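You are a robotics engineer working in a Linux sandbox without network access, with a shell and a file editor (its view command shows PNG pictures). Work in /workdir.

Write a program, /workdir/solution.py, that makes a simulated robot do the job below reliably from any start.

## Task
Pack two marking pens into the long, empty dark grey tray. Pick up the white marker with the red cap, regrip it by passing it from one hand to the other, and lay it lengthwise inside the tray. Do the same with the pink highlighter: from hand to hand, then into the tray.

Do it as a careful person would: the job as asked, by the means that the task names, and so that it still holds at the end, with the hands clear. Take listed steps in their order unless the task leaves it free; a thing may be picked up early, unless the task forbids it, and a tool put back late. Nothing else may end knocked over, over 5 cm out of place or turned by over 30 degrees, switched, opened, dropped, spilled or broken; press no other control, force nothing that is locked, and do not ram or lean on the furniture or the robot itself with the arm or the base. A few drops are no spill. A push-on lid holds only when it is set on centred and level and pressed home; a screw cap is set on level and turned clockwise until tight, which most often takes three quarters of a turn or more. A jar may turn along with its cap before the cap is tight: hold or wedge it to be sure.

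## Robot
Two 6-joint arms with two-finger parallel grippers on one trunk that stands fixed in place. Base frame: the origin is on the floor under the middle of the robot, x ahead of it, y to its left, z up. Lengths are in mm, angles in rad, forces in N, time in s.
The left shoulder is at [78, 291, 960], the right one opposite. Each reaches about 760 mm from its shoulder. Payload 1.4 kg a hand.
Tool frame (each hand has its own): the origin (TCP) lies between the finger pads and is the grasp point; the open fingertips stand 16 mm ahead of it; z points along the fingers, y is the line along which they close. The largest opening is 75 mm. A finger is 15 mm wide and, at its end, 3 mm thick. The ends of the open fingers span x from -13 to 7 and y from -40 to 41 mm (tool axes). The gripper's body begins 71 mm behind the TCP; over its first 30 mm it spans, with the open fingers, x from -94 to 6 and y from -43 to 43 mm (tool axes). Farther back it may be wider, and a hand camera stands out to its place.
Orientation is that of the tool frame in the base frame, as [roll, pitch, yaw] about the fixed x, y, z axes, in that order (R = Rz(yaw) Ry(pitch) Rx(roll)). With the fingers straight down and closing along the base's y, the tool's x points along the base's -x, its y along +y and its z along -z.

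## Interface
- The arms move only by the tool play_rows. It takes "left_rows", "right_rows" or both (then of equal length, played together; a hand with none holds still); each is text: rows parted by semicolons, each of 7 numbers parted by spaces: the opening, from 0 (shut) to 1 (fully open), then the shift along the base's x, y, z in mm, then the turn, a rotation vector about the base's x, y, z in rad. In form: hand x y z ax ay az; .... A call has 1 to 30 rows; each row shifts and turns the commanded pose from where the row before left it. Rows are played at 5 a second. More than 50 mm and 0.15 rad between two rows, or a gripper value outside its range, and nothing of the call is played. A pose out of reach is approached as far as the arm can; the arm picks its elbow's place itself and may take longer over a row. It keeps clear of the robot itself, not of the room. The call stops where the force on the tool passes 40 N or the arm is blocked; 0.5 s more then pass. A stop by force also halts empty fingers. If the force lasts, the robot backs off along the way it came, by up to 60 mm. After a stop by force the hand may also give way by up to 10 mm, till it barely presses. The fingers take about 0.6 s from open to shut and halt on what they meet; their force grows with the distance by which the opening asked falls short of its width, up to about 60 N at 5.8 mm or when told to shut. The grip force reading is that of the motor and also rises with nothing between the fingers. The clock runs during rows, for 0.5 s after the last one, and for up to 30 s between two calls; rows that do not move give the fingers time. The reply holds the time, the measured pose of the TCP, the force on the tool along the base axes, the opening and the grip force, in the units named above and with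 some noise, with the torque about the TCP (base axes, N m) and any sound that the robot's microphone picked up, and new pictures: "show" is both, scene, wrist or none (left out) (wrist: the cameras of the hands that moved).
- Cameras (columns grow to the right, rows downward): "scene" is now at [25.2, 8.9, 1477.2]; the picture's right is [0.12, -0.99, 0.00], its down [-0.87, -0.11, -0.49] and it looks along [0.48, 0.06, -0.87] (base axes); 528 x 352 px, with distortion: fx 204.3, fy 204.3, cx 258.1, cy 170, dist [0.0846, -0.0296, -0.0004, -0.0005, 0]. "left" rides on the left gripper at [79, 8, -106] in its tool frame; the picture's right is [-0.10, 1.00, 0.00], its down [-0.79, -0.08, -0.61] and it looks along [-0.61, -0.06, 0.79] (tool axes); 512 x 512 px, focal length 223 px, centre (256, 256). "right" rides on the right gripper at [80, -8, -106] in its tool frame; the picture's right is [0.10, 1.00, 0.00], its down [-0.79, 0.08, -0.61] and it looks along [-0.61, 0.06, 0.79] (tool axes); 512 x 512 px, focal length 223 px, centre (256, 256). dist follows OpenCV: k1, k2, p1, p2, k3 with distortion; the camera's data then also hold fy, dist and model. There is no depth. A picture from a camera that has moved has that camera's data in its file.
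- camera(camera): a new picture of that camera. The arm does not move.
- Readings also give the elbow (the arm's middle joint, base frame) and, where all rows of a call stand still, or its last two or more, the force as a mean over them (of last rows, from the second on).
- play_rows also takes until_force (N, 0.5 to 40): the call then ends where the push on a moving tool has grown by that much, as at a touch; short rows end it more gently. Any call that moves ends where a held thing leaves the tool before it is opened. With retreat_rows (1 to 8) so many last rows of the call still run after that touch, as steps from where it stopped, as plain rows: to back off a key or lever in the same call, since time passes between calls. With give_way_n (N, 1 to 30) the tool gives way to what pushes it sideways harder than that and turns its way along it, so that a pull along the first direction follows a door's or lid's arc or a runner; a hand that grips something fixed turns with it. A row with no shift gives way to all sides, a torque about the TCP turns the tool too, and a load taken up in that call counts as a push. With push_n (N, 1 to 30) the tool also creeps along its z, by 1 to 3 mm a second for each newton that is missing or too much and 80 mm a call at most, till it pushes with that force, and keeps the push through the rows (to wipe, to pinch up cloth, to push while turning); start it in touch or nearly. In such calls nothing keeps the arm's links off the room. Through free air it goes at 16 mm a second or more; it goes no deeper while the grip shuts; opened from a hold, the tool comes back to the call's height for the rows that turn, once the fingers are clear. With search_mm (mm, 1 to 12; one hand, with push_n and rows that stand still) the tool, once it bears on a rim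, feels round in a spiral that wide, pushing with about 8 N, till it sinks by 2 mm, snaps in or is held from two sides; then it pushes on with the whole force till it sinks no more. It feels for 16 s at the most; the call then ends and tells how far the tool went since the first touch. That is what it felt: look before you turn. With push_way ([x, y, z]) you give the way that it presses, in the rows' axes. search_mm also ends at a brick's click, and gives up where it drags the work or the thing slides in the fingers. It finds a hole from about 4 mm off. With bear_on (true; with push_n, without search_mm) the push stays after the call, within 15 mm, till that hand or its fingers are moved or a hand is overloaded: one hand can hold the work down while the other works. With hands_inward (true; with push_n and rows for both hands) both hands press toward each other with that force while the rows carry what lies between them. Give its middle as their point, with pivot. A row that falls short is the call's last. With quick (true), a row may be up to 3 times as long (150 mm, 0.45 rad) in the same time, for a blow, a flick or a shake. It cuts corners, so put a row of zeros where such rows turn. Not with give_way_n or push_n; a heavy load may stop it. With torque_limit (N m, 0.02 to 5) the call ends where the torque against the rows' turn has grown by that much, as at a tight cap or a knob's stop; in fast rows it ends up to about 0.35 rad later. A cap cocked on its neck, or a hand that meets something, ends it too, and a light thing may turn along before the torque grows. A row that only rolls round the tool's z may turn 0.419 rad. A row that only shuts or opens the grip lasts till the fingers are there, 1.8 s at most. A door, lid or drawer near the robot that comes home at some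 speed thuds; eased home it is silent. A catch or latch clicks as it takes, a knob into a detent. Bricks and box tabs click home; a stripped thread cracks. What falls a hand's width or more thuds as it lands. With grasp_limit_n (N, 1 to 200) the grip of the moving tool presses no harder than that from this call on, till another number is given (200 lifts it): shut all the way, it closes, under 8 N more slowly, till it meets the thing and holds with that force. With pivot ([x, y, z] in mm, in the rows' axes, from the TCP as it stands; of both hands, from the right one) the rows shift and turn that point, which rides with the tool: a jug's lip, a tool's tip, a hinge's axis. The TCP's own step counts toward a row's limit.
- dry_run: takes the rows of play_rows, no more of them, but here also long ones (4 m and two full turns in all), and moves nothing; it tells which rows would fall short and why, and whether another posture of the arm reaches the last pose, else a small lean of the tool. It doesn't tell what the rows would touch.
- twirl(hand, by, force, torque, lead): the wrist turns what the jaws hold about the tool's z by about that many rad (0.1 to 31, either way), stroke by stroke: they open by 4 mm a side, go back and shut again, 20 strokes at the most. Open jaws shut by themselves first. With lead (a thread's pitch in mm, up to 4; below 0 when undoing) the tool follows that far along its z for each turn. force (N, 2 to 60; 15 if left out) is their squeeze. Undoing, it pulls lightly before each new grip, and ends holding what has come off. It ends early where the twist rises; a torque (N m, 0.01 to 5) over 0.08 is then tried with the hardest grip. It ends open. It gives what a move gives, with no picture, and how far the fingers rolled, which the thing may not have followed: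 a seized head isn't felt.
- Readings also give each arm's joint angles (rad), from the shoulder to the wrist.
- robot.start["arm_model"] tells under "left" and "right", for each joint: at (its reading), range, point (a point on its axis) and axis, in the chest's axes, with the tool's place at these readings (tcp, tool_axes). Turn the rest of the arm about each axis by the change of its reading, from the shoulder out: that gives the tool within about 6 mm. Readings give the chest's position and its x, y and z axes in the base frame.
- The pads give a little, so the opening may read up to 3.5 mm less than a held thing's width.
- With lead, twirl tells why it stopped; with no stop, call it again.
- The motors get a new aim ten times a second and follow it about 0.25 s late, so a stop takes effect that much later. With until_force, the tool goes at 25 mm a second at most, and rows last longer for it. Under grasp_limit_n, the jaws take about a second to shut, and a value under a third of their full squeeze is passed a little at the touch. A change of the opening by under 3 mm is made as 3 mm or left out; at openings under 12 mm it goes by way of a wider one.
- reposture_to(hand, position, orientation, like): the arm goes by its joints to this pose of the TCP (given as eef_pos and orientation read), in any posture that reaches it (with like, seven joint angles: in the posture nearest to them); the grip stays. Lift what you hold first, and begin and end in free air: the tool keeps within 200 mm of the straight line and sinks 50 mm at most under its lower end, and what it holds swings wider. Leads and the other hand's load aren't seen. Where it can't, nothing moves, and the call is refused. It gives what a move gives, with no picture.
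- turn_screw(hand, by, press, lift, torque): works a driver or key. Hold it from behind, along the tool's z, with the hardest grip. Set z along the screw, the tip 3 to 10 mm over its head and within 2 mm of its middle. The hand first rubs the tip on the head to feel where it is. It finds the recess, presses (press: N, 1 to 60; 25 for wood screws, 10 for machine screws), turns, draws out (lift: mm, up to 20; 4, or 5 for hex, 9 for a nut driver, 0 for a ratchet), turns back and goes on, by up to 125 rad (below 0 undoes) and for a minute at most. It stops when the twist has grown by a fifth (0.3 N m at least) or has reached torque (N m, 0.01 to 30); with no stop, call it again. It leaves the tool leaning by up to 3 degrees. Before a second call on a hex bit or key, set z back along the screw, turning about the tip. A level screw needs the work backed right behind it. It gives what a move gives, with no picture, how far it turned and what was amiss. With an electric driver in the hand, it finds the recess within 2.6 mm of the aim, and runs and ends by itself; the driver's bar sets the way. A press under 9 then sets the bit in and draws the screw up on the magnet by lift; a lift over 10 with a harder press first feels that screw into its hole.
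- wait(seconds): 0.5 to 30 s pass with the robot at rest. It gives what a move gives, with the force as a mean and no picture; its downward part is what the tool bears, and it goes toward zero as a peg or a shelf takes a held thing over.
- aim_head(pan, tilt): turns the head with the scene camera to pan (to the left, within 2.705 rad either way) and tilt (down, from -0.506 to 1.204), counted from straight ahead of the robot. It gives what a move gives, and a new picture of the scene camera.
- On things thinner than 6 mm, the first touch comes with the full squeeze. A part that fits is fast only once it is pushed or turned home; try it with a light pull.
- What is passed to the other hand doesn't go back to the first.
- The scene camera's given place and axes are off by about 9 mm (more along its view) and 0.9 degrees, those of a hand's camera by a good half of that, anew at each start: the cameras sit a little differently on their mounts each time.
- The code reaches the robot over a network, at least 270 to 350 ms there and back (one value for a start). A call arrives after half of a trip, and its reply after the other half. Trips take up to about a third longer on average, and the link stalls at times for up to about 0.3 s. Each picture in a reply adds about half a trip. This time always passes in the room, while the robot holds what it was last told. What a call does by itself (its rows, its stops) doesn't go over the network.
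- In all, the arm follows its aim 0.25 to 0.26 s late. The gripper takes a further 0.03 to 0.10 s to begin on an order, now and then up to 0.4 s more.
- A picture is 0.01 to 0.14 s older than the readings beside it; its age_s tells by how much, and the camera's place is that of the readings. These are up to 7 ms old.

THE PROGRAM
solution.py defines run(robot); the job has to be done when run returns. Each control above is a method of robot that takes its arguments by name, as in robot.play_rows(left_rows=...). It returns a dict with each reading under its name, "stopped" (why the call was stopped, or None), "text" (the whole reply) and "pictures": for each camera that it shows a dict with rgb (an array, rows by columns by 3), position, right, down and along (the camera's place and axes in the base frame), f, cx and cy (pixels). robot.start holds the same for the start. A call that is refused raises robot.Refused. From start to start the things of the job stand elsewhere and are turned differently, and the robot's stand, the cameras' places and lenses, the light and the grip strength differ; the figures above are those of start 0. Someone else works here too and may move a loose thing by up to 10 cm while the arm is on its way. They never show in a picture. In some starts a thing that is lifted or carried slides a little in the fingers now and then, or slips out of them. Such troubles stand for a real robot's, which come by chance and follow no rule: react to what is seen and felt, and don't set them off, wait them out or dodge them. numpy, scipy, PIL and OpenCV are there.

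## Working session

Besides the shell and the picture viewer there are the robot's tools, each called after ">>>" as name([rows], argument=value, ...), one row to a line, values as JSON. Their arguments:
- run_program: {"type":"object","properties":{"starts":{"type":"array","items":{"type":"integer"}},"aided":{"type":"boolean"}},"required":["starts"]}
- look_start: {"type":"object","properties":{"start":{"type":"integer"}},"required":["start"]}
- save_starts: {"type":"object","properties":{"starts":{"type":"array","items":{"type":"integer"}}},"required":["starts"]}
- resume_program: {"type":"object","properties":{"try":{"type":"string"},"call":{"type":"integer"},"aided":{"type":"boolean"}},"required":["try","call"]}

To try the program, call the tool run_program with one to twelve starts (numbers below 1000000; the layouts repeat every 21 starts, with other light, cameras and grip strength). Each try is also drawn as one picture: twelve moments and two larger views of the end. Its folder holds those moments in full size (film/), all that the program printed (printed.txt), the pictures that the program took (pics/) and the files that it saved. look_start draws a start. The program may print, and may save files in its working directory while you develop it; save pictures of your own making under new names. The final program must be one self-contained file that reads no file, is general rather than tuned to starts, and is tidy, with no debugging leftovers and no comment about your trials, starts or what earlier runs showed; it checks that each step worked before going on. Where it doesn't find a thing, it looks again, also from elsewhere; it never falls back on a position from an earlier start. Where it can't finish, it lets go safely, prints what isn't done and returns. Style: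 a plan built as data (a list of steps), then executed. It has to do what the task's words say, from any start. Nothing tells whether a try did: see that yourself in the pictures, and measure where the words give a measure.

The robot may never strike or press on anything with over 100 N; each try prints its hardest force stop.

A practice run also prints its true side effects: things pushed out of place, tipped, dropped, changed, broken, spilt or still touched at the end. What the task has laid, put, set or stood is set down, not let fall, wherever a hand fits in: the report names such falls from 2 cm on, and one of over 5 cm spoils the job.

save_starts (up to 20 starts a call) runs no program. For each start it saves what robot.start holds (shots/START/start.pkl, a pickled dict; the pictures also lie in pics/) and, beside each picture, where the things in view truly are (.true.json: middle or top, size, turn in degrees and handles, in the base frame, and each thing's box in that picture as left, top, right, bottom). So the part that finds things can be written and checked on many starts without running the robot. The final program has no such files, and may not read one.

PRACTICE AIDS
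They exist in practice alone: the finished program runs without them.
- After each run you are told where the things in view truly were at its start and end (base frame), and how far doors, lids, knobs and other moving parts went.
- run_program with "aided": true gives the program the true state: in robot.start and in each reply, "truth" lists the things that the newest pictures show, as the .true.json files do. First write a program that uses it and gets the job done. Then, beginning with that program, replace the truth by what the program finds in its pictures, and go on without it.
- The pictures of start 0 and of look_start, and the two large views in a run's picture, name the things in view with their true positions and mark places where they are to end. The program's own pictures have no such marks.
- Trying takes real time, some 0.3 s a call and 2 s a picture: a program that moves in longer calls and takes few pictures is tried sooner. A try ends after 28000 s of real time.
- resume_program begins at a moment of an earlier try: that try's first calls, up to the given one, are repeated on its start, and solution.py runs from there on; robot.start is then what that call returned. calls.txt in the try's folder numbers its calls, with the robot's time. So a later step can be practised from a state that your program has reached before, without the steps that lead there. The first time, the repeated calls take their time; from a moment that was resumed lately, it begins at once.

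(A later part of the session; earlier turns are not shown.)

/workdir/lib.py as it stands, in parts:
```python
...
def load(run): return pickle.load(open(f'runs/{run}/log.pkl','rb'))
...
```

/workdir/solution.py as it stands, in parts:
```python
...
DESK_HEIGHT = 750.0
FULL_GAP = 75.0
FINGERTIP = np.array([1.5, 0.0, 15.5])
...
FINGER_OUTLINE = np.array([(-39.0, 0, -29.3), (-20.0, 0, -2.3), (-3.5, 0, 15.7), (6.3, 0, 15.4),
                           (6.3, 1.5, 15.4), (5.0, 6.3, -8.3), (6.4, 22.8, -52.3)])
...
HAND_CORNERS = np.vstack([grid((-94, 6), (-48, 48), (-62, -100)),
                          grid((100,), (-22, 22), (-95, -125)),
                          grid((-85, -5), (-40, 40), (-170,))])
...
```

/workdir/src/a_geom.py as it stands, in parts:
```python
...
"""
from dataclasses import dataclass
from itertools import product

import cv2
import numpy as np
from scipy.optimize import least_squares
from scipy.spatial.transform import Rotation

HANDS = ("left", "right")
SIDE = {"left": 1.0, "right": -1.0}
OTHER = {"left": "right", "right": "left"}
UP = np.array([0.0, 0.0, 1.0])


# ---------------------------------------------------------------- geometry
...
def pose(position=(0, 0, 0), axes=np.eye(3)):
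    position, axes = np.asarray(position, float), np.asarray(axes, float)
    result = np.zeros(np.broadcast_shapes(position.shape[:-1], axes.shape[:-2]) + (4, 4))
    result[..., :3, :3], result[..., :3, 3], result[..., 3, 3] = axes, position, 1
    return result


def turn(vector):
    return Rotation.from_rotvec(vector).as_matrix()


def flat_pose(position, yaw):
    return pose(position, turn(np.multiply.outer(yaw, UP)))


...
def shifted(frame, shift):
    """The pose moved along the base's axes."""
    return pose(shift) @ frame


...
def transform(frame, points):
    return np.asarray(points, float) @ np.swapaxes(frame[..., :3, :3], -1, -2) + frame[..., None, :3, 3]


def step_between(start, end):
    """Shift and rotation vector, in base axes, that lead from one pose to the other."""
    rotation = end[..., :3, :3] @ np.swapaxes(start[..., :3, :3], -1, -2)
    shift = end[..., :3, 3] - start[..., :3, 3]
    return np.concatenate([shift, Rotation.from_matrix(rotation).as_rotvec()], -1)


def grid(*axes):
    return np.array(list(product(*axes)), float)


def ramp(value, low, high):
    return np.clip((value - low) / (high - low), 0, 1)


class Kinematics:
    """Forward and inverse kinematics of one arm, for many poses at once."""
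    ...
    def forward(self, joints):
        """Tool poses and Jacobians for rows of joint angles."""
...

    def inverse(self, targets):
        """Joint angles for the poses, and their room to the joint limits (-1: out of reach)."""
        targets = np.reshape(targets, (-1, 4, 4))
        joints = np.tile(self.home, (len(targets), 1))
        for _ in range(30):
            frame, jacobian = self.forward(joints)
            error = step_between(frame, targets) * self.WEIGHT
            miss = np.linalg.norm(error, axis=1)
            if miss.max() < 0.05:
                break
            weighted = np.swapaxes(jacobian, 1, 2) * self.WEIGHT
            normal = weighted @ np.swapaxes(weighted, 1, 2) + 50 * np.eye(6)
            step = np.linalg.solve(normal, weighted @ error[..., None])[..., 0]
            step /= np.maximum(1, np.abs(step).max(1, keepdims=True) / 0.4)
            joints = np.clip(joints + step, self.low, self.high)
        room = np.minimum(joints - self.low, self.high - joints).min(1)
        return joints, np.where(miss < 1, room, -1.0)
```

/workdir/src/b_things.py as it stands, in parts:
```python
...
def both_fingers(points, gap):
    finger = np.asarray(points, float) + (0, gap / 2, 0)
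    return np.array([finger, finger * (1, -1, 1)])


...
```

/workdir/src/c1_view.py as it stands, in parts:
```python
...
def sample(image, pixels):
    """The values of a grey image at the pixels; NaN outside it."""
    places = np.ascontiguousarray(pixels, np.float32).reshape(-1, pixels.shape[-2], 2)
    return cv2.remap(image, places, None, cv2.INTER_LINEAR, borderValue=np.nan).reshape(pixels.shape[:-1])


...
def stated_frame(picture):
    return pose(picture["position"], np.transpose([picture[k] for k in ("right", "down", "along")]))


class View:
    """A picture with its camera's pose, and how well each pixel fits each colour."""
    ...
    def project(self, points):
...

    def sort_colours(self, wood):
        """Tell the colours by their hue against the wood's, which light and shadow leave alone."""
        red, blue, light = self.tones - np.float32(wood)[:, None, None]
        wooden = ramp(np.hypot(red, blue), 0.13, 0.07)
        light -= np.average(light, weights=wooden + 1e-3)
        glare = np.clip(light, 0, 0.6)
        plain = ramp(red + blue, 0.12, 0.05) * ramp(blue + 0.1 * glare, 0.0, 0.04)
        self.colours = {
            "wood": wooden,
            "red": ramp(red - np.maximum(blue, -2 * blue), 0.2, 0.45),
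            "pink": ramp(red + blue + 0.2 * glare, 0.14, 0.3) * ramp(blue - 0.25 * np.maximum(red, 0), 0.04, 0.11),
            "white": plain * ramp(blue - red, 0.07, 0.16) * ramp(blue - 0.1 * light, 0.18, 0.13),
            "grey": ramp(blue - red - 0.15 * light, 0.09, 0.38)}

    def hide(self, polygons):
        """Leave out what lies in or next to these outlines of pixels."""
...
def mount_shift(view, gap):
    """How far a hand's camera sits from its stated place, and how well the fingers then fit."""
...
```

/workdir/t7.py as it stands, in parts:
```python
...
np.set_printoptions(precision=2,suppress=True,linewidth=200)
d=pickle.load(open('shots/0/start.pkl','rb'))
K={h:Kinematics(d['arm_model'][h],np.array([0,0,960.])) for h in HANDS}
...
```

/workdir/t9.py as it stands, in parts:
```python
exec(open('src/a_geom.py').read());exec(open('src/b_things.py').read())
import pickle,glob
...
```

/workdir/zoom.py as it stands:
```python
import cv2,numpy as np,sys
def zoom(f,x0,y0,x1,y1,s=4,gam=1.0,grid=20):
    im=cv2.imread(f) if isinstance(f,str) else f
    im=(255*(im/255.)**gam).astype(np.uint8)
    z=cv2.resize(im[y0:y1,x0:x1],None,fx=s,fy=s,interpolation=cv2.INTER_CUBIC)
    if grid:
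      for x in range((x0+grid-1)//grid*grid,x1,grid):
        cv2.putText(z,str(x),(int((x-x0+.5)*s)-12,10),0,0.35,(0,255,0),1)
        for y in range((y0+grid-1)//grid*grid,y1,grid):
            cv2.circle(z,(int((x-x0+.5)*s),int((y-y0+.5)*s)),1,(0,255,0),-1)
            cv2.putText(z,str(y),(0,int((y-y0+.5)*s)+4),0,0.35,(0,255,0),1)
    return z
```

```bash
cd /workdir && cat u7.py; echo ------; cat u10.py; echo ------; cat u11.py; echo -----; cat u9.py; echo; cat mont.py seq.py; sed -n 1,60p runs/006_start3/printed.txt | cut -c1-220
```

```text
from lib import *
exec(open('src/e_plan.py').read())
res=pickle.load(open('fits.pkl','rb'));ims=[]
def rel(T,F):
    Q=np.linalg.inv(T)@F;ax=Q[:3,0]*np.sign(Q[0,0]);s=(1.5-Q[0,3])/ax[0];p=Q[:3,3]+s*ax
    return 's%4.0f y%5.1f z%5.1f p%4.0f w%3.0f'%(s,p[1],p[2],np.degrees(np.arctan2(ax[2],ax[0])),np.degrees(np.arcsin(ax[1])))
ALL=[]
_fit=fit
def fit(v,pen,*a):
    s=_fit(v,pen,*a)
    if s.quality>.3:
        for c,lo,hi in pen.bands:
            eye=(np.linalg.inv(s.frame)@v.frame)[:3,3];x,an=grid(np.arange(lo+3,hi-3,3.),[-.9,-.5,.5,.9]).T;an=an+np.arctan2(eye[2],eye[1])
            uv=v.project(transform(s.frame,np.c_[x,8.3*np.cos(an),8.3*np.sin(an)]));ok=np.isfinite(sample(v.colours['red'],uv))
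            ALL.append((c,tag,np.array([sample(t,uv) for t in v.tones]).T[ok],v.rgb[tuple(np.round(uv[ok]).astype(int).T[::-1])],v.wood))
    return s
for run in RUNS:
    L=load(run);C=Cal(L)
    for i,e in enumerate(L):
        r=e['reply'];tag=e['tag']
        if tag=='touch':
            g=list(r['pictures'])[0];t=OTHER[g];pen=MARKER if g=='right' else HIGHLIGHTER
            F=[x[4] for x in res if x[:2]==(run,i)][0];F=fit(C.view(r,g),pen,F,(5,5,5,0,.05,.05)).frame
            Q=np.linalg.inv(tool(r,g))@F;Q[1,3]=0;o=f'{run[4:]:8}{pen.name[:1]} bottom-tip %.1f'%(F[2,3]-pen.half_width-lowest_tip(tool(r,g),r[g+'_finger_gap']))
        if tag in('lift','ho70'):
            s=fit(C.view(r,g),pen,tool(r,g)@Q,(8,5,8,0,.15,.05));Q=np.linalg.inv(tool(r,g))@s.frame;F=s.frame
            o+=f' |{tag} {rel(tool(r,g),F)} q{s.quality:.2f}'
        if tag in('ho70','ho30','ho0'):
            if tag=='ho70': print(o);o='     '
            v=C.view(r,t);s=fit(v,pen,F,(12,12,12,0,.07,.07) if tag=='ho70' else (6,6,6,0,.04,.04))
            o+=f' |{tag} {np.round((s.frame-F)[:3,3]).astype(int)} q{s.quality:.2f}';F=s.frame
            if tag=='ho0': o+=' '+rel(tool(r,t),F);Q=np.linalg.inv(tool(r,t))@F;Q[1,3]=0
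            if tag==sys.argv[1]:
                c=v.project(F[:3,3]).astype(int);ims.append(txt(draw(v,[(pen,F,(0,255,0))],2,(c[0]-50,max(c[1]-110,0),c[0]+50,max(c[1]-110,0)+190)),run[4:],'%.2f'%s.quality))
        if tag in('hoback','put100'):
            s=fit(C.view(r,t),pen,tool(r,t)@Q,(6,6,6,0,.08,.08));Q=np.linalg.inv(tool(r,t))@s.frame
            o+=f' |{tag} {rel(tool(r,t),s.frame)} q{s.quality:.2f}'
            if tag=='put100': print(o)
mont(ims,'v/a.png',9,1)
pickle.dump(ALL,open('cols.pkl','wb'))
------
from lib import *
ims=[]
for run in RUNS:
    L=load(run);C=Cal(L);n=0
    for i,e in enumerate(L):
        r=e['reply'];tag=e['tag']
        if truth(r,NAMES[TRAY]) is not None: T=truth(r,NAMES[TRAY])
        if tag=='touch': t=OTHER[list(r['pictures'])[0]];o=f'{run[4:]:8}{t[0]}';pen=MARKER if t=='left' else HIGHLIGHTER
        if tag in('put100','put40','puttouch','putup'):
            v=C.view(r,t);P=truth(r,NAMES[pen])
            if P is not None:
                p=max((fit(v,pen,P@flat_pose((0,0,0),a),(10,10,10,0,.08,.08)) for a in(0,np.pi)),key=lambda s:s.quality)
                v.hide([Outline(v,pen,p.frame).pixels(p.frame)])
            t0=time.time();s=find_lying(v,TRAY,shifted(T,(int(sys.argv[2]),int(sys.argv[2]),0)));d=step_between(T,s.frame if s.frame[:3,0]@T[:3,0]>0 else reversed_pose(s.frame))
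            o+=' | %3.0f %3.0f %3.0f  %2.0f %2.0f %2.0f q%.2f s%.2f'%(*d[:3],*np.degrees(d[3:]),s.quality,s.seen)
            if P is not None:
                F=s.frame if s.frame[:3,0]@T[:3,0]>0 else reversed_pose(s.frame)
                o+=' e%3.0f%3.0f%3.0f'%tuple((np.linalg.inv(F)@p.frame-np.linalg.inv(T)@P)[:3,3])
            if tag==sys.argv[1]: ims.append(txt(draw(v,[(TRAY,s.frame,(0,255,0))],1,(90,0,420,380)),run[4:],'%.2f'%s.quality))
            if tag=='putup': print(o,'%.1f'%(time.time()-t0))
mont(ims[:15],'v/a.png',5,1)
------
from lib import *
ims=[]
for a in sys.argv[1:]:
    run,ids=a.split(':');L=load(run);C=Cal(L)
    for k in ids.split(','):
        h={'l':'left','r':'right'}[k[-1]];r=L[int(k[:-1])]['reply'];v=C.view(r,h);T=truth(r,NAMES[TRAY])
        s=fit(v,TRAY,T,(8,8,8,.04,.05,.08));it=[(TRAY,s.frame,(0,255,0))]
        for pen in MARKER,HIGHLIGHTER:
            P=truth(r,NAMES[pen])
            if P is not None and np.linalg.norm((P-T)[:3,3])<60:
                p=max((fit(v,pen,P@flat_pose((0,0,0),a),(10,10,10,0,.08,.08)) for a in(0,np.pi)),key=lambda s:s.quality);it.append((pen,p.frame,(0,255,0)));print(pen.name,(p.frame-P)[:3,3],p.quality)
        print(run,k,(s.frame-T)[:3,3],s.quality)
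        c=Outline(v,TRAY,s.frame).pixels(s.frame);c=((c.min(0)+c.max(0))/2).astype(int).clip(95,417)
        v.rgb=(255*(v.rgb/255)**.6).astype(np.uint8)
        ims.append(draw(v,it,3,(c[0]-95,c[1]-95,c[0]+95,c[1]+95)))
mont(ims,'v/a.png',3,1)
-----
from lib import *
for run in RUNS:
    L=load(run);C=Cal(L)
    for i,e in enumerate(L):
        r=e['reply']
        if 'scene' in r.get('pictures',{}) and i:
            v=C.view(r,'scene');o=f"{run[4:]:8} {e['tag']:7}";t=time.time();fd=bare_depth(v)
            for th in NAMES:
                T=truth(r,NAMES[th]);f=likely_places(v,th,np.array([(fd+350)/2,0,759.]),((fd-350)/2,700));s,F=f[0]
                d=step_between(T,F) if T is not None else np.full(6,np.nan)
                far=[x[0] for x in f if np.linalg.norm((x[1]-F)[:3,3])>100]+[0]
                o+=' | %.2f %.2f %4.0f %4.0f %4.0f'%(s,far[0],d[0],d[1],np.degrees(d[5]))
            print(o,fd,'%.0f'%(fd-d[0]-([t for t in (truth(e['reply'],'battery tray') for e in L) if t is not None][0][0,3]-37.5)))

import sys,cv2,numpy as np
def mont(files,out,cols=3,scale=1.0):
    ims=[cv2.imread(f) if isinstance(f,str) else f for f in files]
    ims=[cv2.resize(i,None,fx=scale,fy=scale,interpolation=cv2.INTER_CUBIC if scale>1 else cv2.INTER_AREA) for i in ims]
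    h=max(i.shape[0] for i in ims);w=max(i.shape[1] for i in ims)
    rows=(len(ims)+cols-1)//cols
    M=np.zeros((rows*h,cols*w,3),np.uint8)
    for k,i in enumerate(ims):
        i=i.copy()
        if isinstance(files[k],str): cv2.putText(i,files[k][-30:],(3,12),0,0.4,(0,255,255),1)
        M[k//cols*h:k//cols*h+i.shape[0],k%cols*w:k%cols*w+i.shape[1]]=i
    cv2.imwrite(out,M)
if __name__=='__main__':
    mont(sys.argv[4:],sys.argv[1],int(sys.argv[2]),float(sys.argv[3]))
import sys,pickle,cv2,numpy as np
from mont import mont
run=sys.argv[1];a,b=int(sys.argv[2]),int(sys.argv[3]);cams=sys.argv[4].split(',') if len(sys.argv)>4 else ['left','right','scene']
L=pickle.load(open(f'runs/{run}/log.pkl','rb'));ims=[]
for i,e in enumerate(L):
    if a<=i<=b:
        for c,p in e['reply'].get('pictures',{}).items():
            if c in cams:
                im=p['rgb'][...,::-1].copy();cv2.putText(im,f"{i} {e['tag']} {c}",(5,25),0,0.8,(0,255,255),2);ims.append(im)
mont(ims,'v/a.png',5 if len(ims)>12 else 4,0.62 if len(ims)>12 else 0.78)
1 park l 4.5 [368.  440.1 902. ] err [-2.   0.1 -3. ] [ 0.4  0.7 -0. ] tip 886.0 F [-1.3, -1.1, 0.4] gap 75.0 0.1 None
1 park r 4.5 [ 370.9 -441.2  903.8] err [ 0.9 -1.2 -1.2] [ 0.1  0.1 -0. ] tip 888.0 F [-4.7, 1.7, -0.6] gap 75.0 0.2 None
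{1: np.float64(0.7769199944771872), -1: np.float64(0.15254896684664201)}
Grip(end=-1, roll=np.float64(0.0), pitch=np.float64(-0.08726646259971638), cost=np.float64(3.774822690998982e-32))
3 pick100 r 11.5 [ 454.2 -388.   865.5] err [ 1.7 -1.7 -0.4] [-0.1 -0.2 -0. ] tip 849.5 F [-4.2, 0.8, 0.4] gap 75.0 0.2 None
4 pick35 r 13.3 [ 453.1 -391.3  800.7] err [-0.1  0.6 -0.5] [-0.2 -0.   0.3] tip 784.8 F [-1.7, -0.3, 0.1] gap 44.0 0.1 None
5 touch r 15.5 [ 453.3 -393.9  767.3] err [-0.3  1.   9. ] [ 0.  -0.1  0.2] tip 751.4 F [-3.5, 0.8, 7.4] gap 43.8 0.1 None
6 unload r 16.9 [ 453.5 -394.1  768.1] err [ 0.2 -0.2  0.1] [ 0.1 -0.1  0.1] tip 752.1 F [0.3, -0.4, 3.9] gap 44.0 0.1 None
7 close r 18.5 [ 457.1 -394.8  767.5] err [0. 0. 0.] [0. 0. 0.] tip 751.4 F [-1.6, 1.0, 2.7] gap 15.8 56.3 None
      truth marker pen [458.0, -365.0, 759.0] 96.0 17 [747.0, 771.0]
8 lift r 20.3 [ 454.3 -392.   835.6] err [ 1.2 -0.5 -0.6] [-0.   0.2 -0. ] tip 819.7 F [3.1, -1.7, -0.9] gap 15.6 56.2 None
      truth marker pen [454.0, -365.0, 826.0] 95.0 18 [814.0, 838.0]
Grip(end=1, roll=np.float64(0.08726646259971647), pitch=np.float64(-0.34906585039886584), cost=np.float64(0.15254896684664201))
9 ho70 r 27.4 [ 489. -260.  838.] err [-0.1 -1.6 -0.4] [-0.5  0.6  0. ] tip 822.3 F [-1.4, 0.6, 0.8] gap 15.6 55.7 None
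9 ho70 l 27.4 [ 404.1 -187.8  869.3] err [0.9 1.  0.7] [ 0.1 -0.   0.1] tip 833.7 F [1.7, -0.7, 1.1] gap 60.0 0.0 None
      truth marker pen [463.0, -251.0, 834.0] -179.0 43 [816.0, 853.0]
10 ho30 r 29.1 [ 490.1 -258.   839.6] err [1.  0.5 1.2] [ 0.1 -0.6  0.3] tip 823.9 F [-0.5, -0.1, 0.2] gap 15.6 56.0 None
10 ho30 l 29.1 [ 416.5 -221.9  850.9] err [-0.3  0.1 -0.1] [ 0.1 -0.3 -0.1] tip 822.3 F [-3.5, 4.2, 1.6] gap 44.0 0.1 None
      truth marker pen [464.0, -249.0, 835.0] -179.0 44 [818.0, 853.0]
11 ho0 r 30.9 [ 490.1 -257.9  839.6] err [0. 0. 0.] [0. 0. 0.] tip 823.9 F [0.7, 0.0, -0.6] gap 15.6 56.2 None
11 ho0 l 30.9 [ 426.6 -246.7  837.5] err [-0.5  0.2 -0.2] [0.  0.  0.1] tip 808.9 F [-3.7, 4.0, 1.3] gap 44.0 0.0 None
      truth marker pen [464.0, -249.0, 835.0] -179.0 44 [818.0, 853.0]
12 hoclose r 32.8 [ 491.6 -257.7  840.2] err [0. 0. 0.] [0. 0. 0.] tip 824.5 F [0.8, 0.1, 0.3] gap 15.6 56.1 None
12 hoclose l 32.8 [ 427.8 -245.4  833.7] err [0. 0. 0.] [0. 0. 0.] tip 816.9 F [-2.0, 2.1, 0.7] gap 17.2 55.6 None
      truth marker pen [465.0, -248.0, 835.0] -179.0 44 [819.0, 852.0]
13 hoopen r 34.4 [ 491.6 -257.6  840.4] err [0. 0. 0.] [0. 0. 0.] tip 815.8 F [2.8, -1.4, -0.5] gap 35.6 0.0 None
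14 hoback l 36.1 [ 427.7 -245.4  833.3] err [0. 0. 0.] [0. 0. 0.] tip 816.6 F [-1.6, 2.0, 1.2] gap 16.8 55.2 None
14 hoback r 36.1 [ 499.5 -325.5  860.9] err [ 16.5  -5.5 -10.3] [-2.1 -5.8  0. ] tip 835.9 F [-5.8, 4.3, 1.2] gap 35.6 0.0 None
      truth marker pen [465.0, -249.0, 836.0] -180.0 44 [822.0, 850.0]
15 put100 r 40.1 [ 370.5 -440.1  904.6] err [ 0.5 -0.1 -0.4] [ 0.  -0.2  0. ] tip 888.9 F [4.2, -0.6, 0.1] gap 35.6 0.1 None
15 put100 l 40.1 [ 376.2 -131.   865.4] err [-0.8 -0.2  2.7] [ 0.   0.  -0.4] tip 848.0 F [5.0, -7.3, 0.3] gap 16.8 55.8 None
      truth marker pen [415.0, -127.0, 858.0] -164.0 99 [847.0, 870.0]
16 put40 l 42.0 [ 396.9 -129.4  801.7] err [-1.2  0.5 -4.8] [ 0.5  0.1 -0.1] tip 784.4 F [-0.2, 0.3, 1.2] gap 16.6 56.4 None
      truth marker pen [434.0, -125.0, 796.0] -164.0 100 [784.0, 808.0]
17 puttouch l 44.2 [ 413.9 -132.8  772.1] err [ 1.8 -3.6  9. ] [-0.7 -0.3 -0.1] tip 754.6 F [-6.3, 6.9, 4.5] gap 16.6 55.9 None
      truth marker pen [452.0, -129.0, 767.0] -164.0 98 [756.0, 779.0]
18 unload l 45.6 [ 414.1 -133.3  772.7] err [ 0.2 -0.5 -0.1] [-0.1  0.1  0. ] tip 755.2 F [-2.0, 0.9, 2.0] gap 16.6 56.2 None
19 release l 47.0 [ 415.5 -135.3  773.6] err [0. 0. 0.] [0. 0. 0.] tip 755.4 F [0.8, -1.7, 3.0] gap 26.8 0.0 None
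      truth marker pen [453.0, -130.0, 764.0] -164.0 108 [751.0, 777.0]
20 putup l 49.0 [ 375.6 -126.5  856.2] err [-1.4  4.3 -6.5] [1.1 0.8 0. ] tip 838.6 F [4.6, -6.4, -0.9] gap 26.8 0.0 None
      truth marker pen [447.0, -111.0, 763.0] -166.0 0 [754.0, 772.0]
   aim [ 443.9 -120.9  761. ]
21 repark l 55.2 [371.2 441.1 907.4] err [1.2 1.1 2.4] [ 0.5 -0.8 -0. ] tip 891.4 F [2.4, -0.8, -0.5] gap 74.6 0.1 None
      truth marker pen [447.0, -111.0, 763.0] -166.0 0 [754.0, 772.0]
{1: np.float64(5.007417855406813e-32), -1: np.float64(0.030461741978670798)}
Grip(end=1, roll=np.float64(0.0), pitch=np.float64(-0.26179938779914935), cost=np.float64(1.232595164407831e-32))
23 pick100 l 60.1 [526.6 217.5 863.2] err [ 3.4 -0.1  0.2] [-0.1 -0.3  0.2] tip 846.5 F [-2.7, 0.6, -1.3] gap 74.6 0.1 None
24 pick35 l 61.9 [529.8 202.5 799.2] err [ 1.4  0.9 -1.1] [-0.2 -0.  -0.3] tip 782.7 F [-0.5, 0.1, 2.4] gap 43.6 0.0 None
25 touch l 64.0 [529.6 194.3 765.2] err [-1.6  1.3  6.7] [0.5 0.2 0.3] tip 748.7 F [-5.2, 1.7, 6.3] gap 43.6 0.4 None
26 unload l 65.4 [530.4 194.9 765.8] err [ 0.8  0.6 -0.1] [-0.1 -0.1  0.1] tip 749.3 F [1.7, 0.3, 1.1] gap 43.6 0.0 None
27 close l 67.2 [525.8 194.4 765. ] err [0. 0. 0.] [0. 0. 0.] tip 748.4 F [-4.5, 0.1, 2.4] gap 14.6 55.7 None
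      truth highlighter [537.0, 161.0, 759.0] -70.0 0 [750.0, 767.0]
28 lift l 69.0 [528.  202.9 834.1] err [-0.  0. -1.] [0.  0.3 0.2] tip 817.6 F [-0.3, -1.0, -2.2] gap 14.6 56.2 None
      truth highlighter [538.0, 168.0, 828.0] -71.0 1 [819.0, 837.0]
Grip(end=-1, roll=np.float64(0.0), pitch=np.float64(-0.08726646259971638), cost=np.float64(3.774822690998982e-32))
29 ho70 l 74.3 [429.  -24.7 838.3] err [ 0.6  1.8 -0.7] [0.5 0.1 0.1] tip 822.7 F [4.3, -1.0, -2.1] gap 14.6 56.1 None
29 ho70 r 74.3 [ 482.8 -100.2  869.3] err [-0.2 -0.2 -0.8] [0.1 0.  0. ] tip 834.2 F [-0.3, -1.8, 2.2] gap 59.6 0.0 None
      truth highlighter [457.0, -32.0, 842.0] -1.0 63 [829.0, 856.0]
30 ho30 l 76.1 [429.4 -27.1 841.3] err [ 1.  -0.6  2.3] [-0.3 -0.3  0.1] tip 825.8 F [0.0, 1.5, 2.5] gap 14.6 55.8 None
30 ho30 r 76.1 [485.5 -65.7 849.4] err [-1.  -0.9 -2. ] [0.  0.5 0.2] tip 821.4 F [-2.6, -0.9, 1.5] gap 43.6 0.1 None
```

View /workdir/start0/pics/000_scene.png

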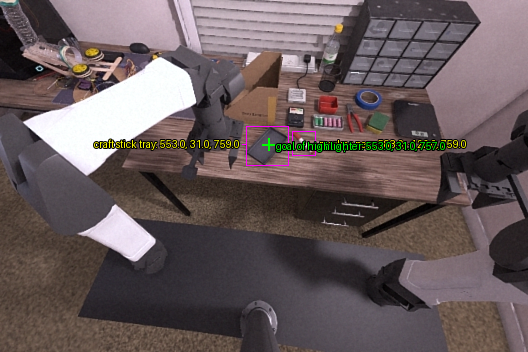

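```bash
cd /workdir && python3 seq.py 006_start3 1 22 && cat u5.py | head -40
```

```text
from lib import *
ims=[];res=[]
for run in RUNS:
    L=load(run);C=Cal(L)
    for i,e in enumerate(L):
        if e['tag'] in('pick100','pick35','touch'):
            r=e['reply'];h=list(r['pictures'])[0];pen=MARKER if h=='right' else HIGHLIGHTER
            v=C.view(r,h);T=truth(r,NAMES[pen]);t=time.time()
            ss=[fit(v,pen,T@flat_pose((0,0,0),a),(12,12,8,0,.06,.08)) for a in (0,np.pi)];k=int(ss[1].quality>ss[0].quality);s=ss[k]
            d=step_between(T@flat_pose((0,0,0),np.pi*k),s.frame)
            print(run,i,e['tag'],pen.name,k,'q %.2f/%.2f seen %.2f'%(s.quality,ss[1-k].quality,s.seen),d[:3],np.degrees(d[3:]),'%.2f'%(time.time()-t))
            res.append((run,i,h,pen.name,s.frame))
            if e['tag']=='pick35': ims.append(txt(draw(v,[(pen,s.frame,(0,255,0))],1.6,(205,20,315,300)),run[4:],'%.2f'%s.quality))
pickle.dump(res,open('fits.pkl','wb'))
mont(ims,'v/a.png',10,1)
```

View /workdir/v/a.png

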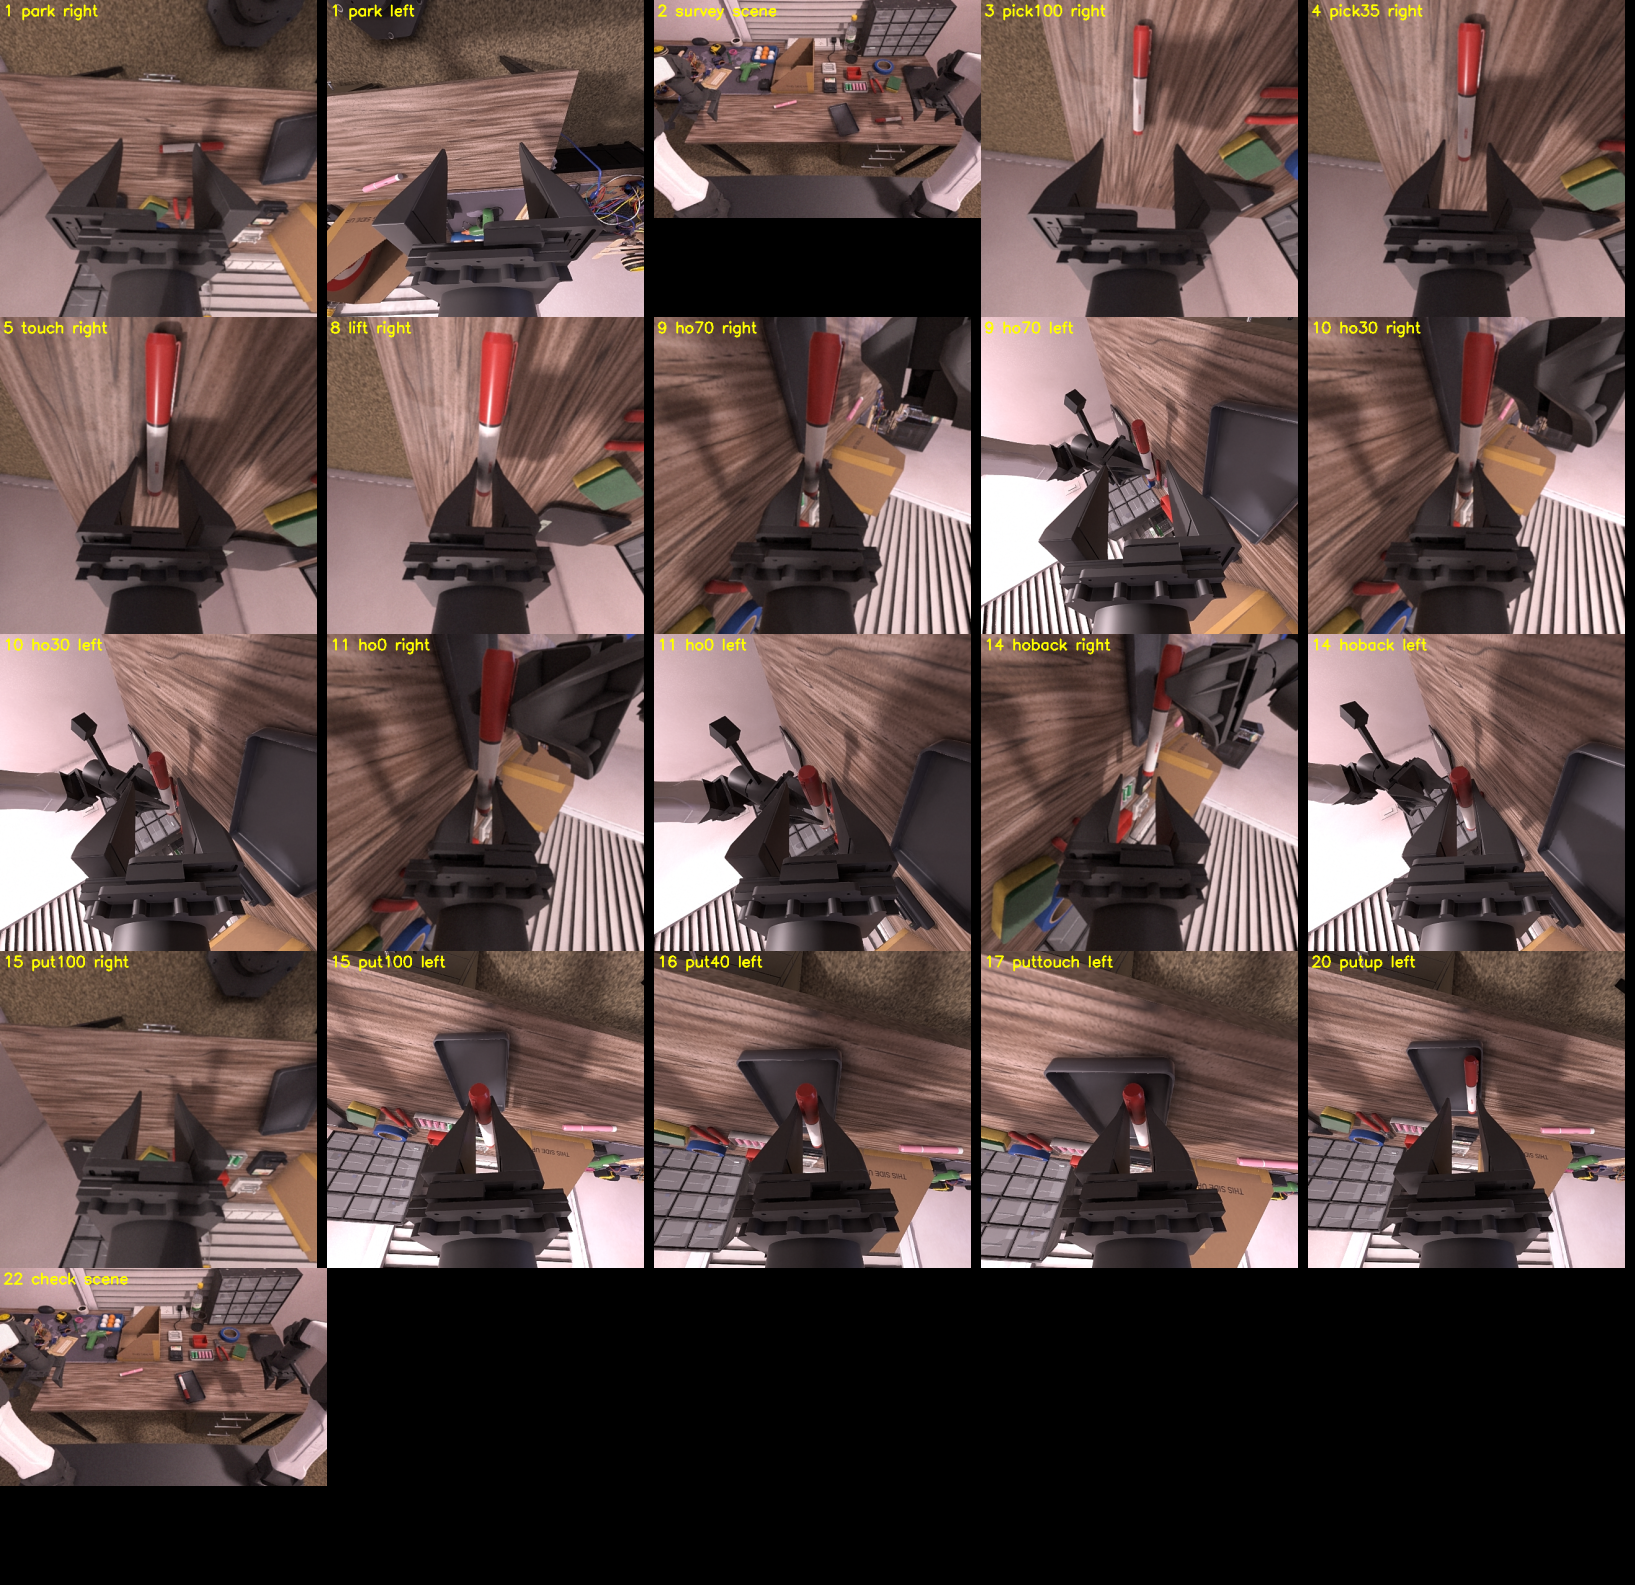

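```bash
cd /workdir && cp -r src src_old && python3 - <<'E'
import pickle
L=pickle.load(open('runs/006_start3/log.pkl','rb'))
for i in (0,2,6,22): print(L[i].get('call'),[k for k in L[i]['reply']],list(L[i]['reply'].get('pictures',{})))
print(L[0]['reply']['arm_model']['left'])
E
cat > src/d_arms.py <<'E'


# ---------------------------------------------------------------- moving and looking

class Setback(Exception):
    """A step did not work. If a thing is named as lost, it has to be looked for anew."""

    def __init__(self, reason, lost=None):
        super().__init__(reason)
        self.lost = lost


class Arms:
    """Both arms. Keeps the commanded poses, and leads the soft joints by their friction."""

    FRICTION_LEAD = np.array([0.002, 0.013, 0.008, 0.008, 0.004, 0.004])
    ROW_SHIFT, ROW_TURN, CALL_ROWS = 32.0, 0.11, 30

    def __init__(self, robot):
        self.robot = robot
        self.readings = dict(robot.start)
        chest = np.array(robot.start["chest position"], float)
        self.model = {h: Kinematics(robot.start["arm_model"][h], chest) for h in HANDS}
        self.command = {h: self.tool(h) for h in HANDS}
        self.opening = {h: self.gap(h) for h in HANDS}

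    def tool(self, hand):
        axes = Rotation.from_euler("xyz", self.readings[hand + "_orientation"]).as_matrix()
        return pose(self.readings[hand + "_eef_pos"], axes)

    def gap(self, hand):
        return float(self.readings[hand + "_finger_gap"])

    def move(self, hand, *goals, gap=None, pace=1.0):
        """Take the hand through the poses in turn, setting its fingers to the gap as it starts."""
        if gap is not None:
            self.opening[hand] = gap
        poses = [self.command[hand]] * 2
        if goals:
            poses = list(self._timed(self._commanded_path(hand, goals), pace))
        poses = np.array(poses + poses[-1:])
        for first in range(0, len(poses) - 1, self.CALL_ROWS):
            self._play(hand, poses[first:first + self.CALL_ROWS + 1])

    def _commanded_path(self, hand, goals):
        stops, model = [self.tool(hand), *goals], self.model[hand]
        route = [frame for start, end in zip(stops, goals) for frame in level_way(start, end)]
        commanded, *joints = model.inverse([self.command[hand], self.tool(hand), *route])[0]
        lead, aims = commanded - joints[0], []
        for before, after in zip(joints, joints[1:]):
            way = after - before
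            limit = np.maximum(self.FRICTION_LEAD, lead * np.sign(way) * (np.abs(after - joints[0]) < 0.05))
            lead = np.clip(lead + 3 * way, -limit, limit)
            aims.append(np.clip(after + lead, model.low, model.high))
        return np.array([self.command[hand], *model.forward(np.array(aims))[0]])

    def _timed(self, path, pace):
        """The poses along the path, one a row, easing in and out."""
        steps = step_between(path[:-1], path[1:])
        rows = np.maximum(np.linalg.norm(steps[:, :3], axis=1) / self.ROW_SHIFT,
                          np.linalg.norm(steps[:, 3:], axis=1) / self.ROW_TURN)
        passed = np.append(0, np.cumsum(rows + 1e-6))
        clock = np.linspace(0, 1, 1 + int(np.ceil(1.25 * passed[-1] / pace)))
        progress = clock - 0.25 * np.sin(2 * np.pi * clock) / (2 * np.pi)
        place = np.interp(progress * passed[-1], passed, np.arange(len(path)))
        index = np.minimum(place.astype(int), len(steps) - 1)
        part = steps[index] * (place - index)[:, None]
        return pose(path[index, :3, 3] + part[:, :3], turn(part[:, 3:]) @ path[index, :3, :3])

    def _play(self, hand, poses):
        opening = np.clip(self.opening[hand] / FULL_GAP, 0, 1)
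        rows = ";".join(" ".join(f"{value:.5f}" for value in (opening, *step))
                        for step in step_between(poses[:-1], poses[1:]))
        self.readings.update(self.robot.play_rows(**{hand + "_rows": rows}))
        stopped = self.readings["stopped"]
        followed = not stopped and distance(self.tool(hand), poses[-1]) < 35
        self.command[hand] = poses[-1] if followed else self.tool(hand)
        if stopped:
            raise Setback(f"the {hand} arm stopped: {stopped}")


class Eyes:
    """The three cameras: where those on the hands truly sit, and how the wood looks to each."""

    DESK_PATCH = grid(np.arange(420, 600, 6), np.arange(-500, 500, 6), (DESK_HEIGHT,))
    FREE_ROWS = 230

    def __init__(self, robot, arms):
        self.robot, self.arms = robot, arms
        self.mount, self.mount_quality, self.wood = {}, {}, {}

    def calibrate(self, hand):
        """Place the hand's camera by its picture of the open fingers; gives the best fit so far."""
        picture, tool = self._picture(hand), self.arms.tool(hand)
        view = View(picture, inverse(tool) @ stated_frame(picture))
        shift, quality = mount_shift(view, self.arms.gap(hand))
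        if quality > self.mount_quality.get(hand, -1):
            self.mount[hand], self.mount_quality[hand] = shifted(view.frame, shift), quality
            pixels = view.project(transform(inverse(tool), self.DESK_PATCH))
            self.wood[hand] = view.usual_tones(pixels[pixels[:, 1] < self.FREE_ROWS])
        return self.mount_quality[hand]

    def from_hand(self, hand):
        """A new view from the hand's camera, with the gripper itself left out."""
        tool = self.arms.tool(hand)
        view = View(self._picture(hand), tool @ self.mount[hand])
        view.sort_colours(self.wood[hand])
        fingers = view.project(transform(tool, both_fingers(FINGER_OUTLINE, self.arms.gap(hand))))
        roots = fingers[:, -1]
        view.hide([*fingers, np.vstack([roots, roots + (0, 500)])])
        return view

    def from_head(self, pan, tilt):
        picture = self.robot.aim_head(pan=pan, tilt=tilt)["pictures"]["scene"]
        view = View(picture, stated_frame(picture))
        view.sort_colours(view.usual_tones(view.project(self.DESK_PATCH)))
        return view

    def _picture(self, hand):
        self.arms.readings.update(self.robot.camera(camera=hand))
        return self.arms.readings["pictures"][hand]
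E
```

```text
None ['stopped', 'text', 'time', 'left_eef_pos', 'left_orientation', 'left_force', 'left_torque', 'left_finger_gap', 'left_grip_force', 'left_joint angles', 'left_elbow', 'right_eef_pos', 'right_orientation', 'right_force', 'right_torque', 'right_finger_gap', 'right_grip_force', 'right_joint angles', 'right_elbow', 'chest position', 'chest axes', 'head pan, tilt', 'truth', 'pictures', 'arm_model'] ['scene', 'right', 'left']
aim_head ['stopped', 'text', 'time', 'left_eef_pos', 'left_orientation', 'left_force', 'left_torque', 'left_finger_gap', 'left_grip_force', 'left_joint angles', 'left_elbow', 'right_eef_pos', 'right_orientation', 'right_force', 'right_torque', 'right_finger_gap', 'right_grip_force', 'right_joint angles', 'right_elbow', 'chest position', 'chest axes', 'head pan, tilt', 'truth', 'pictures'] ['scene']
play_rows ['stopped', 'text', 'time', 'left_eef_pos', 'left_orientation', 'left_force', 'left_torque', 'left_finger_gap', 'left_grip_force', 'left_joint angles', 'left_elbow', 'right_eef_pos', 'right_orientation', 'right_force', 'right_torque', 'right_finger_gap', 'right_grip_force', 'right_joint angles', 'right_elbow', "right joints allow a turn about the tool's z of", 'chest position', 'chest axes', 'head pan, tilt', 'truth', 'pictures'] []
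camera ['stopped', 'text', 'taken', 'truth', 'pictures'] ['scene']
{'at': [0.7833, 0.32411, 0.0, 1.52699, 1.28509, 1.56224, 0.77824], 'range': [[-2.58309, 3.01942], [-1.53589, 2.05949], [0.0, 0.0], [0.03491, 3.05433], [-1.53589, 1.53589], [0.03491, 3.10669], [-2.05949, 2.05949]], 'point': [[60.0, 300.0, -40.9], [74.2, 285.9, 0.0], [74.2, 285.9, 0.0], [133.7, 226.5, 250.3], [312.3, 48.7, 240.1], [340.6, 20.6, 166.3], [312.5, 48.1, 130.8]], 'axis': [[0.0, 0.0, -1.0], [0.7057, 0.7086, 0.0], [0.0, 0.0, 0.0], [0.7057, 0.7086, 0.0], [0.7057, 0.7086, 0.0], [0.7086, -0.7056, 0.0053], [0.0023, 0.0098, 1.0]], 'slides': [False, False, False, False, False, False, False], 'tcp': [268.2, 47.0, -0.1], 'tool_axes': [[-1.0, 0.0051, 0.0022], [0.0051, 0.9999, -0.0098], [-0.0023, -0.0098, -1.0]]}
```

```bash
cd /workdir && python3 - <<'E'
s=open('src/a_geom.py').read()
s=s.replace("from dataclasses import dataclass\n","from dataclasses import dataclass, replace\n")
s=s.replace("import numpy as np\n","import numpy as np\nfrom numpy.linalg import inv as inverse\n")
s=s.replace("UP = np.array([0.0, 0.0, 1.0])\n","UP = np.array([0.0, 0.0, 1.0])\nFINGERS_DOWN = np.diag([-1.0, 1.0, -1.0])\n")
s=s.replace('''def grid(*axes):''','''def distance(start, end):
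    """How far apart two poses are, a turn counting as it moves a point 100 mm out."""
    return np.linalg.norm(step_between(start, end) * (1, 1, 1, 100, 100, 100), axis=-1)


def level_way(start, end):
    """Tool poses along a straight line, turning so that a pen held level stays level."""
    angles = Rotation.from_matrix([start[:3, :3], end[:3, :3]] @ FINGERS_DOWN).as_euler("ZXY")
    count = 2 + int(distance(start, end) / 40)
    axes = Rotation.from_euler("ZXY", np.linspace(*angles, count)).as_matrix() @ FINGERS_DOWN
    return pose(np.linspace(start[:3, 3], end[:3, 3], count), axes)[1:]


def grid(*axes):''')
s=s.replace("def inverse(self, targets)","def solve(self, targets)")
open('src/a_geom.py','w').write(s)
s=open('src/c1_view.py').read()
s=s.replace('''    def sort_colours(self, wood):''','''    def usual_tones(self, pixels):
        return [np.nanmedian(sample(tone, pixels)) for tone in self.tones]

    def sort_colours(self, wood):''')
open('src/c1_view.py','w').write('\n'+s)
s=open('src/c2_fit.py').read().replace('np.linalg.inv(','inverse(');open('src/c2_fit.py','w').write('\n'+s)
s=open('src/d_arms.py').read().replace('model.inverse(','model.solve(');open('src/d_arms.py','w').write(s)
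E
cat > src/e_plan.py <<'E'


# ---------------------------------------------------------------- choosing grips

GRIP_SPACING = 58.0
HANDOVER_ROLL = np.radians(62)
HANDOVER_HEIGHT = 58.0
NEAR, FAR = 1, -1
# By the end that a hand takes, the pitches (least, best, most) at which both hands fit on a pen.
PITCHES = {NEAR: np.radians((-35, -15, -5)), FAR: np.radians((-30, -5, 5))}
# The pitches at which the hand's camera and body stay off the desk.
LAYING_PITCHES = np.radians((-35, 22))
OUT_OF_REACH = 1000.0


@dataclass(frozen=True)
class Grip:
    """How a hand stands to a pen.

    facing: 0 with the hand's camera on the side of the cap, else pi
    offset: from the pen's middle to the fingertips, toward the camera's side
    roll, pitch: the hand's lean about the pen's axis and along it
    depth: how far the fingertips reach past the pen's axis
    """
    facing: float = 0.0
    offset: float = 0.0
    roll: float = 0.0
    pitch: float = 0.0
    depth: float = 0.0

    @classmethod
    def at_end(cls, end, depth):
        return cls(offset=end * GRIP_SPACING / 2, pitch=PITCHES[end][1], depth=depth)

    @classmethod
    def between(cls, tool, pen):
        local = inverse(tool) @ pen
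        along, to_tips = local[:3, 0] * np.sign(local[0, 0]), FINGERTIP - local[:3, 3]
        pitch = np.arctan2(along[2], along[0])
        return cls(np.pi * (local[0, 0] < 0), to_tips @ along, 0.0, pitch, to_tips @ np.cross(along, (0, 1, 0)))

    @property
    def end(self):
        return NEAR if self.offset > 0 else FAR

    def on(self, pen, clearance=0.0):
        """The tool's pose on a pen in this pose, or so far short of it."""
        rolled = pose((self.offset, 0, 0), turn(np.multiply.outer(np.pi + self.roll, (1, 0, 0))))
        pitched = pose((0, 0, self.depth - clearance), turn(np.multiply.outer(self.pitch, (0, 1, 0))))
        return pen @ flat_pose((0, 0, 0), self.facing) @ rolled @ pitched @ pose(-FINGERTIP)

    def pen_in(self, tool):
        return tool @ inverse(self.on(pose()))

    def fit_to_pass(self):
        least, _, most = PITCHES[self.end]
        return self.depth > 2.5 and 14 < abs(self.offset) < 52 and least - 0.15 < self.pitch < most + 0.15


def awkwardness(model, tools, free_depth):
    """A cost for each way through these tool poses: near joint limits, or over the other things."""
    tools = np.array(tools)
    room = model.solve(tools)[1].reshape(len(tools), -1).min(0)
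    overhang = transform(tools, HAND_CORNERS)[..., 0].max((0, 2)) + 25 - free_depth
    return 8 * ramp(room, 0.3, 0.0) ** 2 + OUT_OF_REACH * (room < 0.02) + (np.maximum(overhang, 0) / 15) ** 2


def best_grip(model, tool, lying, wanted, pitches, pitch_play, free_depth):
    """The cost and the grip, like the wanted one, that suit a lying pen and the arm best."""
    leans = np.radians(np.arange(-40, 41, 5))
    facing, roll, pitch = grid((0, np.pi), leans, np.unique(np.clip(wanted.pitch + leans, *pitches))).T
    grips = replace(wanted, facing=facing, roll=roll, pitch=pitch)
    swing = np.linalg.norm(step_between(tool, grips.on(lying))[:, 3:], axis=1)
    cost = (awkwardness(model, [grips.on(lying), grips.on(lying, 60)], free_depth) + (swing / 2.5) ** 2
            + (roll / 0.25) ** 2 + (roll / 0.35) ** 6 + ((pitch - wanted.pitch) / pitch_play) ** 2)
    best = cost.argmin()
    return cost[best], replace(wanted, facing=facing[best], roll=roll[best], pitch=pitch[best])


def passing(grip, hand):
    """The grip as the hand leans in from its own side on a pen that points at the robot."""
    return replace(grip, roll=SIDE[hand] * HANDOVER_ROLL)
E
cat > w1.py <<'E'
from lib import *
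exec(open('src/e_plan.py').read())
import json
st=pickle.load(open('shots/0/start.pkl','rb'))
M={h:Kinematics(st['arm_model'][h],np.array(st['chest position'])) for h in HANDS}
np.set_printoptions(precision=2)
ys=np.arange(-250,251,50)
for e,p in ((NEAR,-35),(NEAR,-15),(FAR,-5),(FAR,10)):
  for c in (0,70,150):
    print('left end',e,'pitch',p,'clear',c)
    for x in (440,480,520):
        H=flat_pose(grid((x,),ys,(808,)),np.pi)
        g=passing(replace(Grip.at_end(e,10),pitch=np.radians(p)),'left')
        print('   ',x,M['left'].solve(g.on(H,c))[1])
g=Grip(np.pi,25,0.3,-0.2,8);P=flat_pose((1,2,3),.7);print(Grip.between(g.on(P),P))
E
python3 w1.py; ls shots/0 shots/0/pics; head -c 600 shots/0/pics/*scene.true.json
```

```text
left end 1 pitch -35 clear 0
    440 [0.76 0.77 0.65 0.55 0.47 0.4  0.38 0.4  0.49 0.52 0.48]
    480 [0.79 0.81 0.74 0.65 0.57 0.53 0.51 0.54 0.62 0.61 0.51]
    520 [0.81 0.83 0.84 0.75 0.69 0.65 0.64 0.66 0.74 0.63 0.53]
left end 1 pitch -35 clear 70
    440 [0.79 0.72 0.63 0.57 0.53 0.52 0.48 0.48 0.53 0.46 0.39]
    480 [0.82 0.8  0.72 0.67 0.63 0.63 0.65 0.65 0.59 0.49 0.41]
    520 [0.84 0.87 0.82 0.77 0.74 0.74 0.79 0.71 0.6  0.51 0.44]
left end 1 pitch -35 clear 150
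    440 [0.81 0.74 0.66 0.57 0.51 0.49 0.51 0.52 0.43 0.37 0.36]
    480 [0.86 0.82 0.79 0.73 0.68 0.66 0.66 0.54 0.45 0.39 0.36]
    520 [0.89 0.91 0.88 0.87 0.85 0.78 0.66 0.56 0.48 0.41 0.37]
left end 1 pitch -15 clear 0
    440 [0.83 0.87 0.91 0.92 0.87 0.77 0.68 0.58 0.51 0.45 0.44]
    480 [0.8  0.9  0.94 0.91 0.83 0.75 0.66 0.58 0.51 0.46 0.44]
    520 [0.47 0.82 0.95 0.88 0.8  0.72 0.64 0.57 0.51 0.46 0.44]
left end 1 pitch -15 clear 70
    440 [0.88 0.92 0.93 0.85 0.75 0.66 0.56 0.49 0.45 0.44 0.46]
    480 [0.91 0.96 0.89 0.81 0.73 0.64 0.56 0.49 0.45 0.44 0.45]
    520 [0.9  0.93 0.86 0.78 0.7  0.63 0.55 0.49 0.45 0.44 0.44]
left end 1 pitch -15 clear 150
    440 [0.95 0.9  0.81 0.71 0.62 0.53 0.47 0.44 0.44 0.33 0.07]
    480 [0.94 0.86 0.78 0.69 0.6  0.53 0.47 0.44 0.44 0.31 0.02]
    520 [ 0.9   0.83  0.75  0.67  0.6   0.53  0.47  0.44  0.44  0.25 -1.  ]
left end -1 pitch -5 clear 0
    440 [0.23 0.69 0.79 0.72 0.66 0.6  0.54 0.49 0.46 0.45 0.47]
    480 [-1.    0.17  0.62  0.7   0.64  0.58  0.53  0.49  0.46  0.45  0.34]
    520 [-1.   -1.   -1.    0.41  0.62  0.57  0.52  0.48  0.46  0.41 -1.  ]
left end -1 pitch -5 clear 70
    440 [0.77 0.77 0.71 0.65 0.58 0.52 0.48 0.46 0.45 0.34 0.06]
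    480 [ 0.34  0.68  0.68  0.63  0.57  0.52  0.48  0.46  0.45  0.19 -1.  ]
    520 [-1.   -1.    0.47  0.61  0.56  0.51  0.48  0.46  0.26 -1.   -1.  ]
left end -1 pitch -5 clear 150
    440 [ 0.75  0.68  0.62  0.56  0.5   0.47  0.45  0.4   0.12 -1.   -1.  ]
    480 [ 0.72  0.66  0.6   0.55  0.5   0.47  0.45  0.27 -1.   -1.   -1.  ]
    520 [ 0.22  0.52  0.59  0.54  0.5   0.47  0.35 -1.   -1.   -1.   -1.  ]
left end -1 pitch 10 clear 0
    440 [-1.   -1.    0.17  0.52  0.49  0.46  0.45  0.45  0.22 -1.   -1.  ]
    480 [-1.   -1.   -1.   -1.   -1.    0.06  0.04 -1.   -1.   -1.   -1.  ]
    520 [-1. -1. -1. -1. -1. -1. -1. -1. -1. -1. -1.]
left end -1 pitch 10 clear 70
    440 [-1.    0.3   0.51  0.48  0.45  0.45  0.32  0.09 -1.   -1.   -1.  ]
    480 [-1.   -1.   -1.   -1.    0.03 -1.   -1.   -1.   -1.   -1.   -1.  ]
    520 [-1. -1. -1. -1. -1. -1. -1. -1. -1. -1. -1.]
left end -1 pitch 10 clear 150
    440 [ 0.39  0.5   0.47  0.45  0.36  0.13 -1.   -1.   -1.   -1.   -1.  ]
    480 [-1. -1. -1. -1. -1. -1. -1. -1. -1. -1. -1.]
    520 [-1. -1. -1. -1. -1. -1. -1. -1. -1. -1. -1.]
Grip(facing=np.float64(3.141592653589793), offset=np.float64(24.999999999999993), roll=0.0, pitch=np.float64(-0.19999999999999998), depth=np.float64(7.9999999999999964))
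shots/0:
pics
start.pkl

shots/0/pics:
000_left.json
000_left.png
000_left.true.json
000_right.json
000_right.png
000_right.true.json
000_scene.json
000_scene.png
000_scene.true.json
{"time_s": 0.0, "things": [{"name": "marker pen", "centre": [588.0, -122.0, 759.0], "size": [135.0, 20.0, 18.0], "yaw": 41.0, "tilt": 0, "foot_top_z": [750.0, 768.0], "box": [292, 131, 315, 155]}, {"name": "craft stick tray", "centre": [553.0, 31.0, 759.0], "size": [175.0, 100.0, 18.0], "yaw": -31.0, "tilt": 0, "foot_top_z": [750.0, 768.0], "box": [246, 126, 288, 165]}, {"name": "highlighter", "centre": [600.0, 225.0, 758.0], "size": [122.0, 17.0, 17.0], "yaw": 20.0, "tilt": 0, "foot_top_z": [750.0, 767.0]}]}
```

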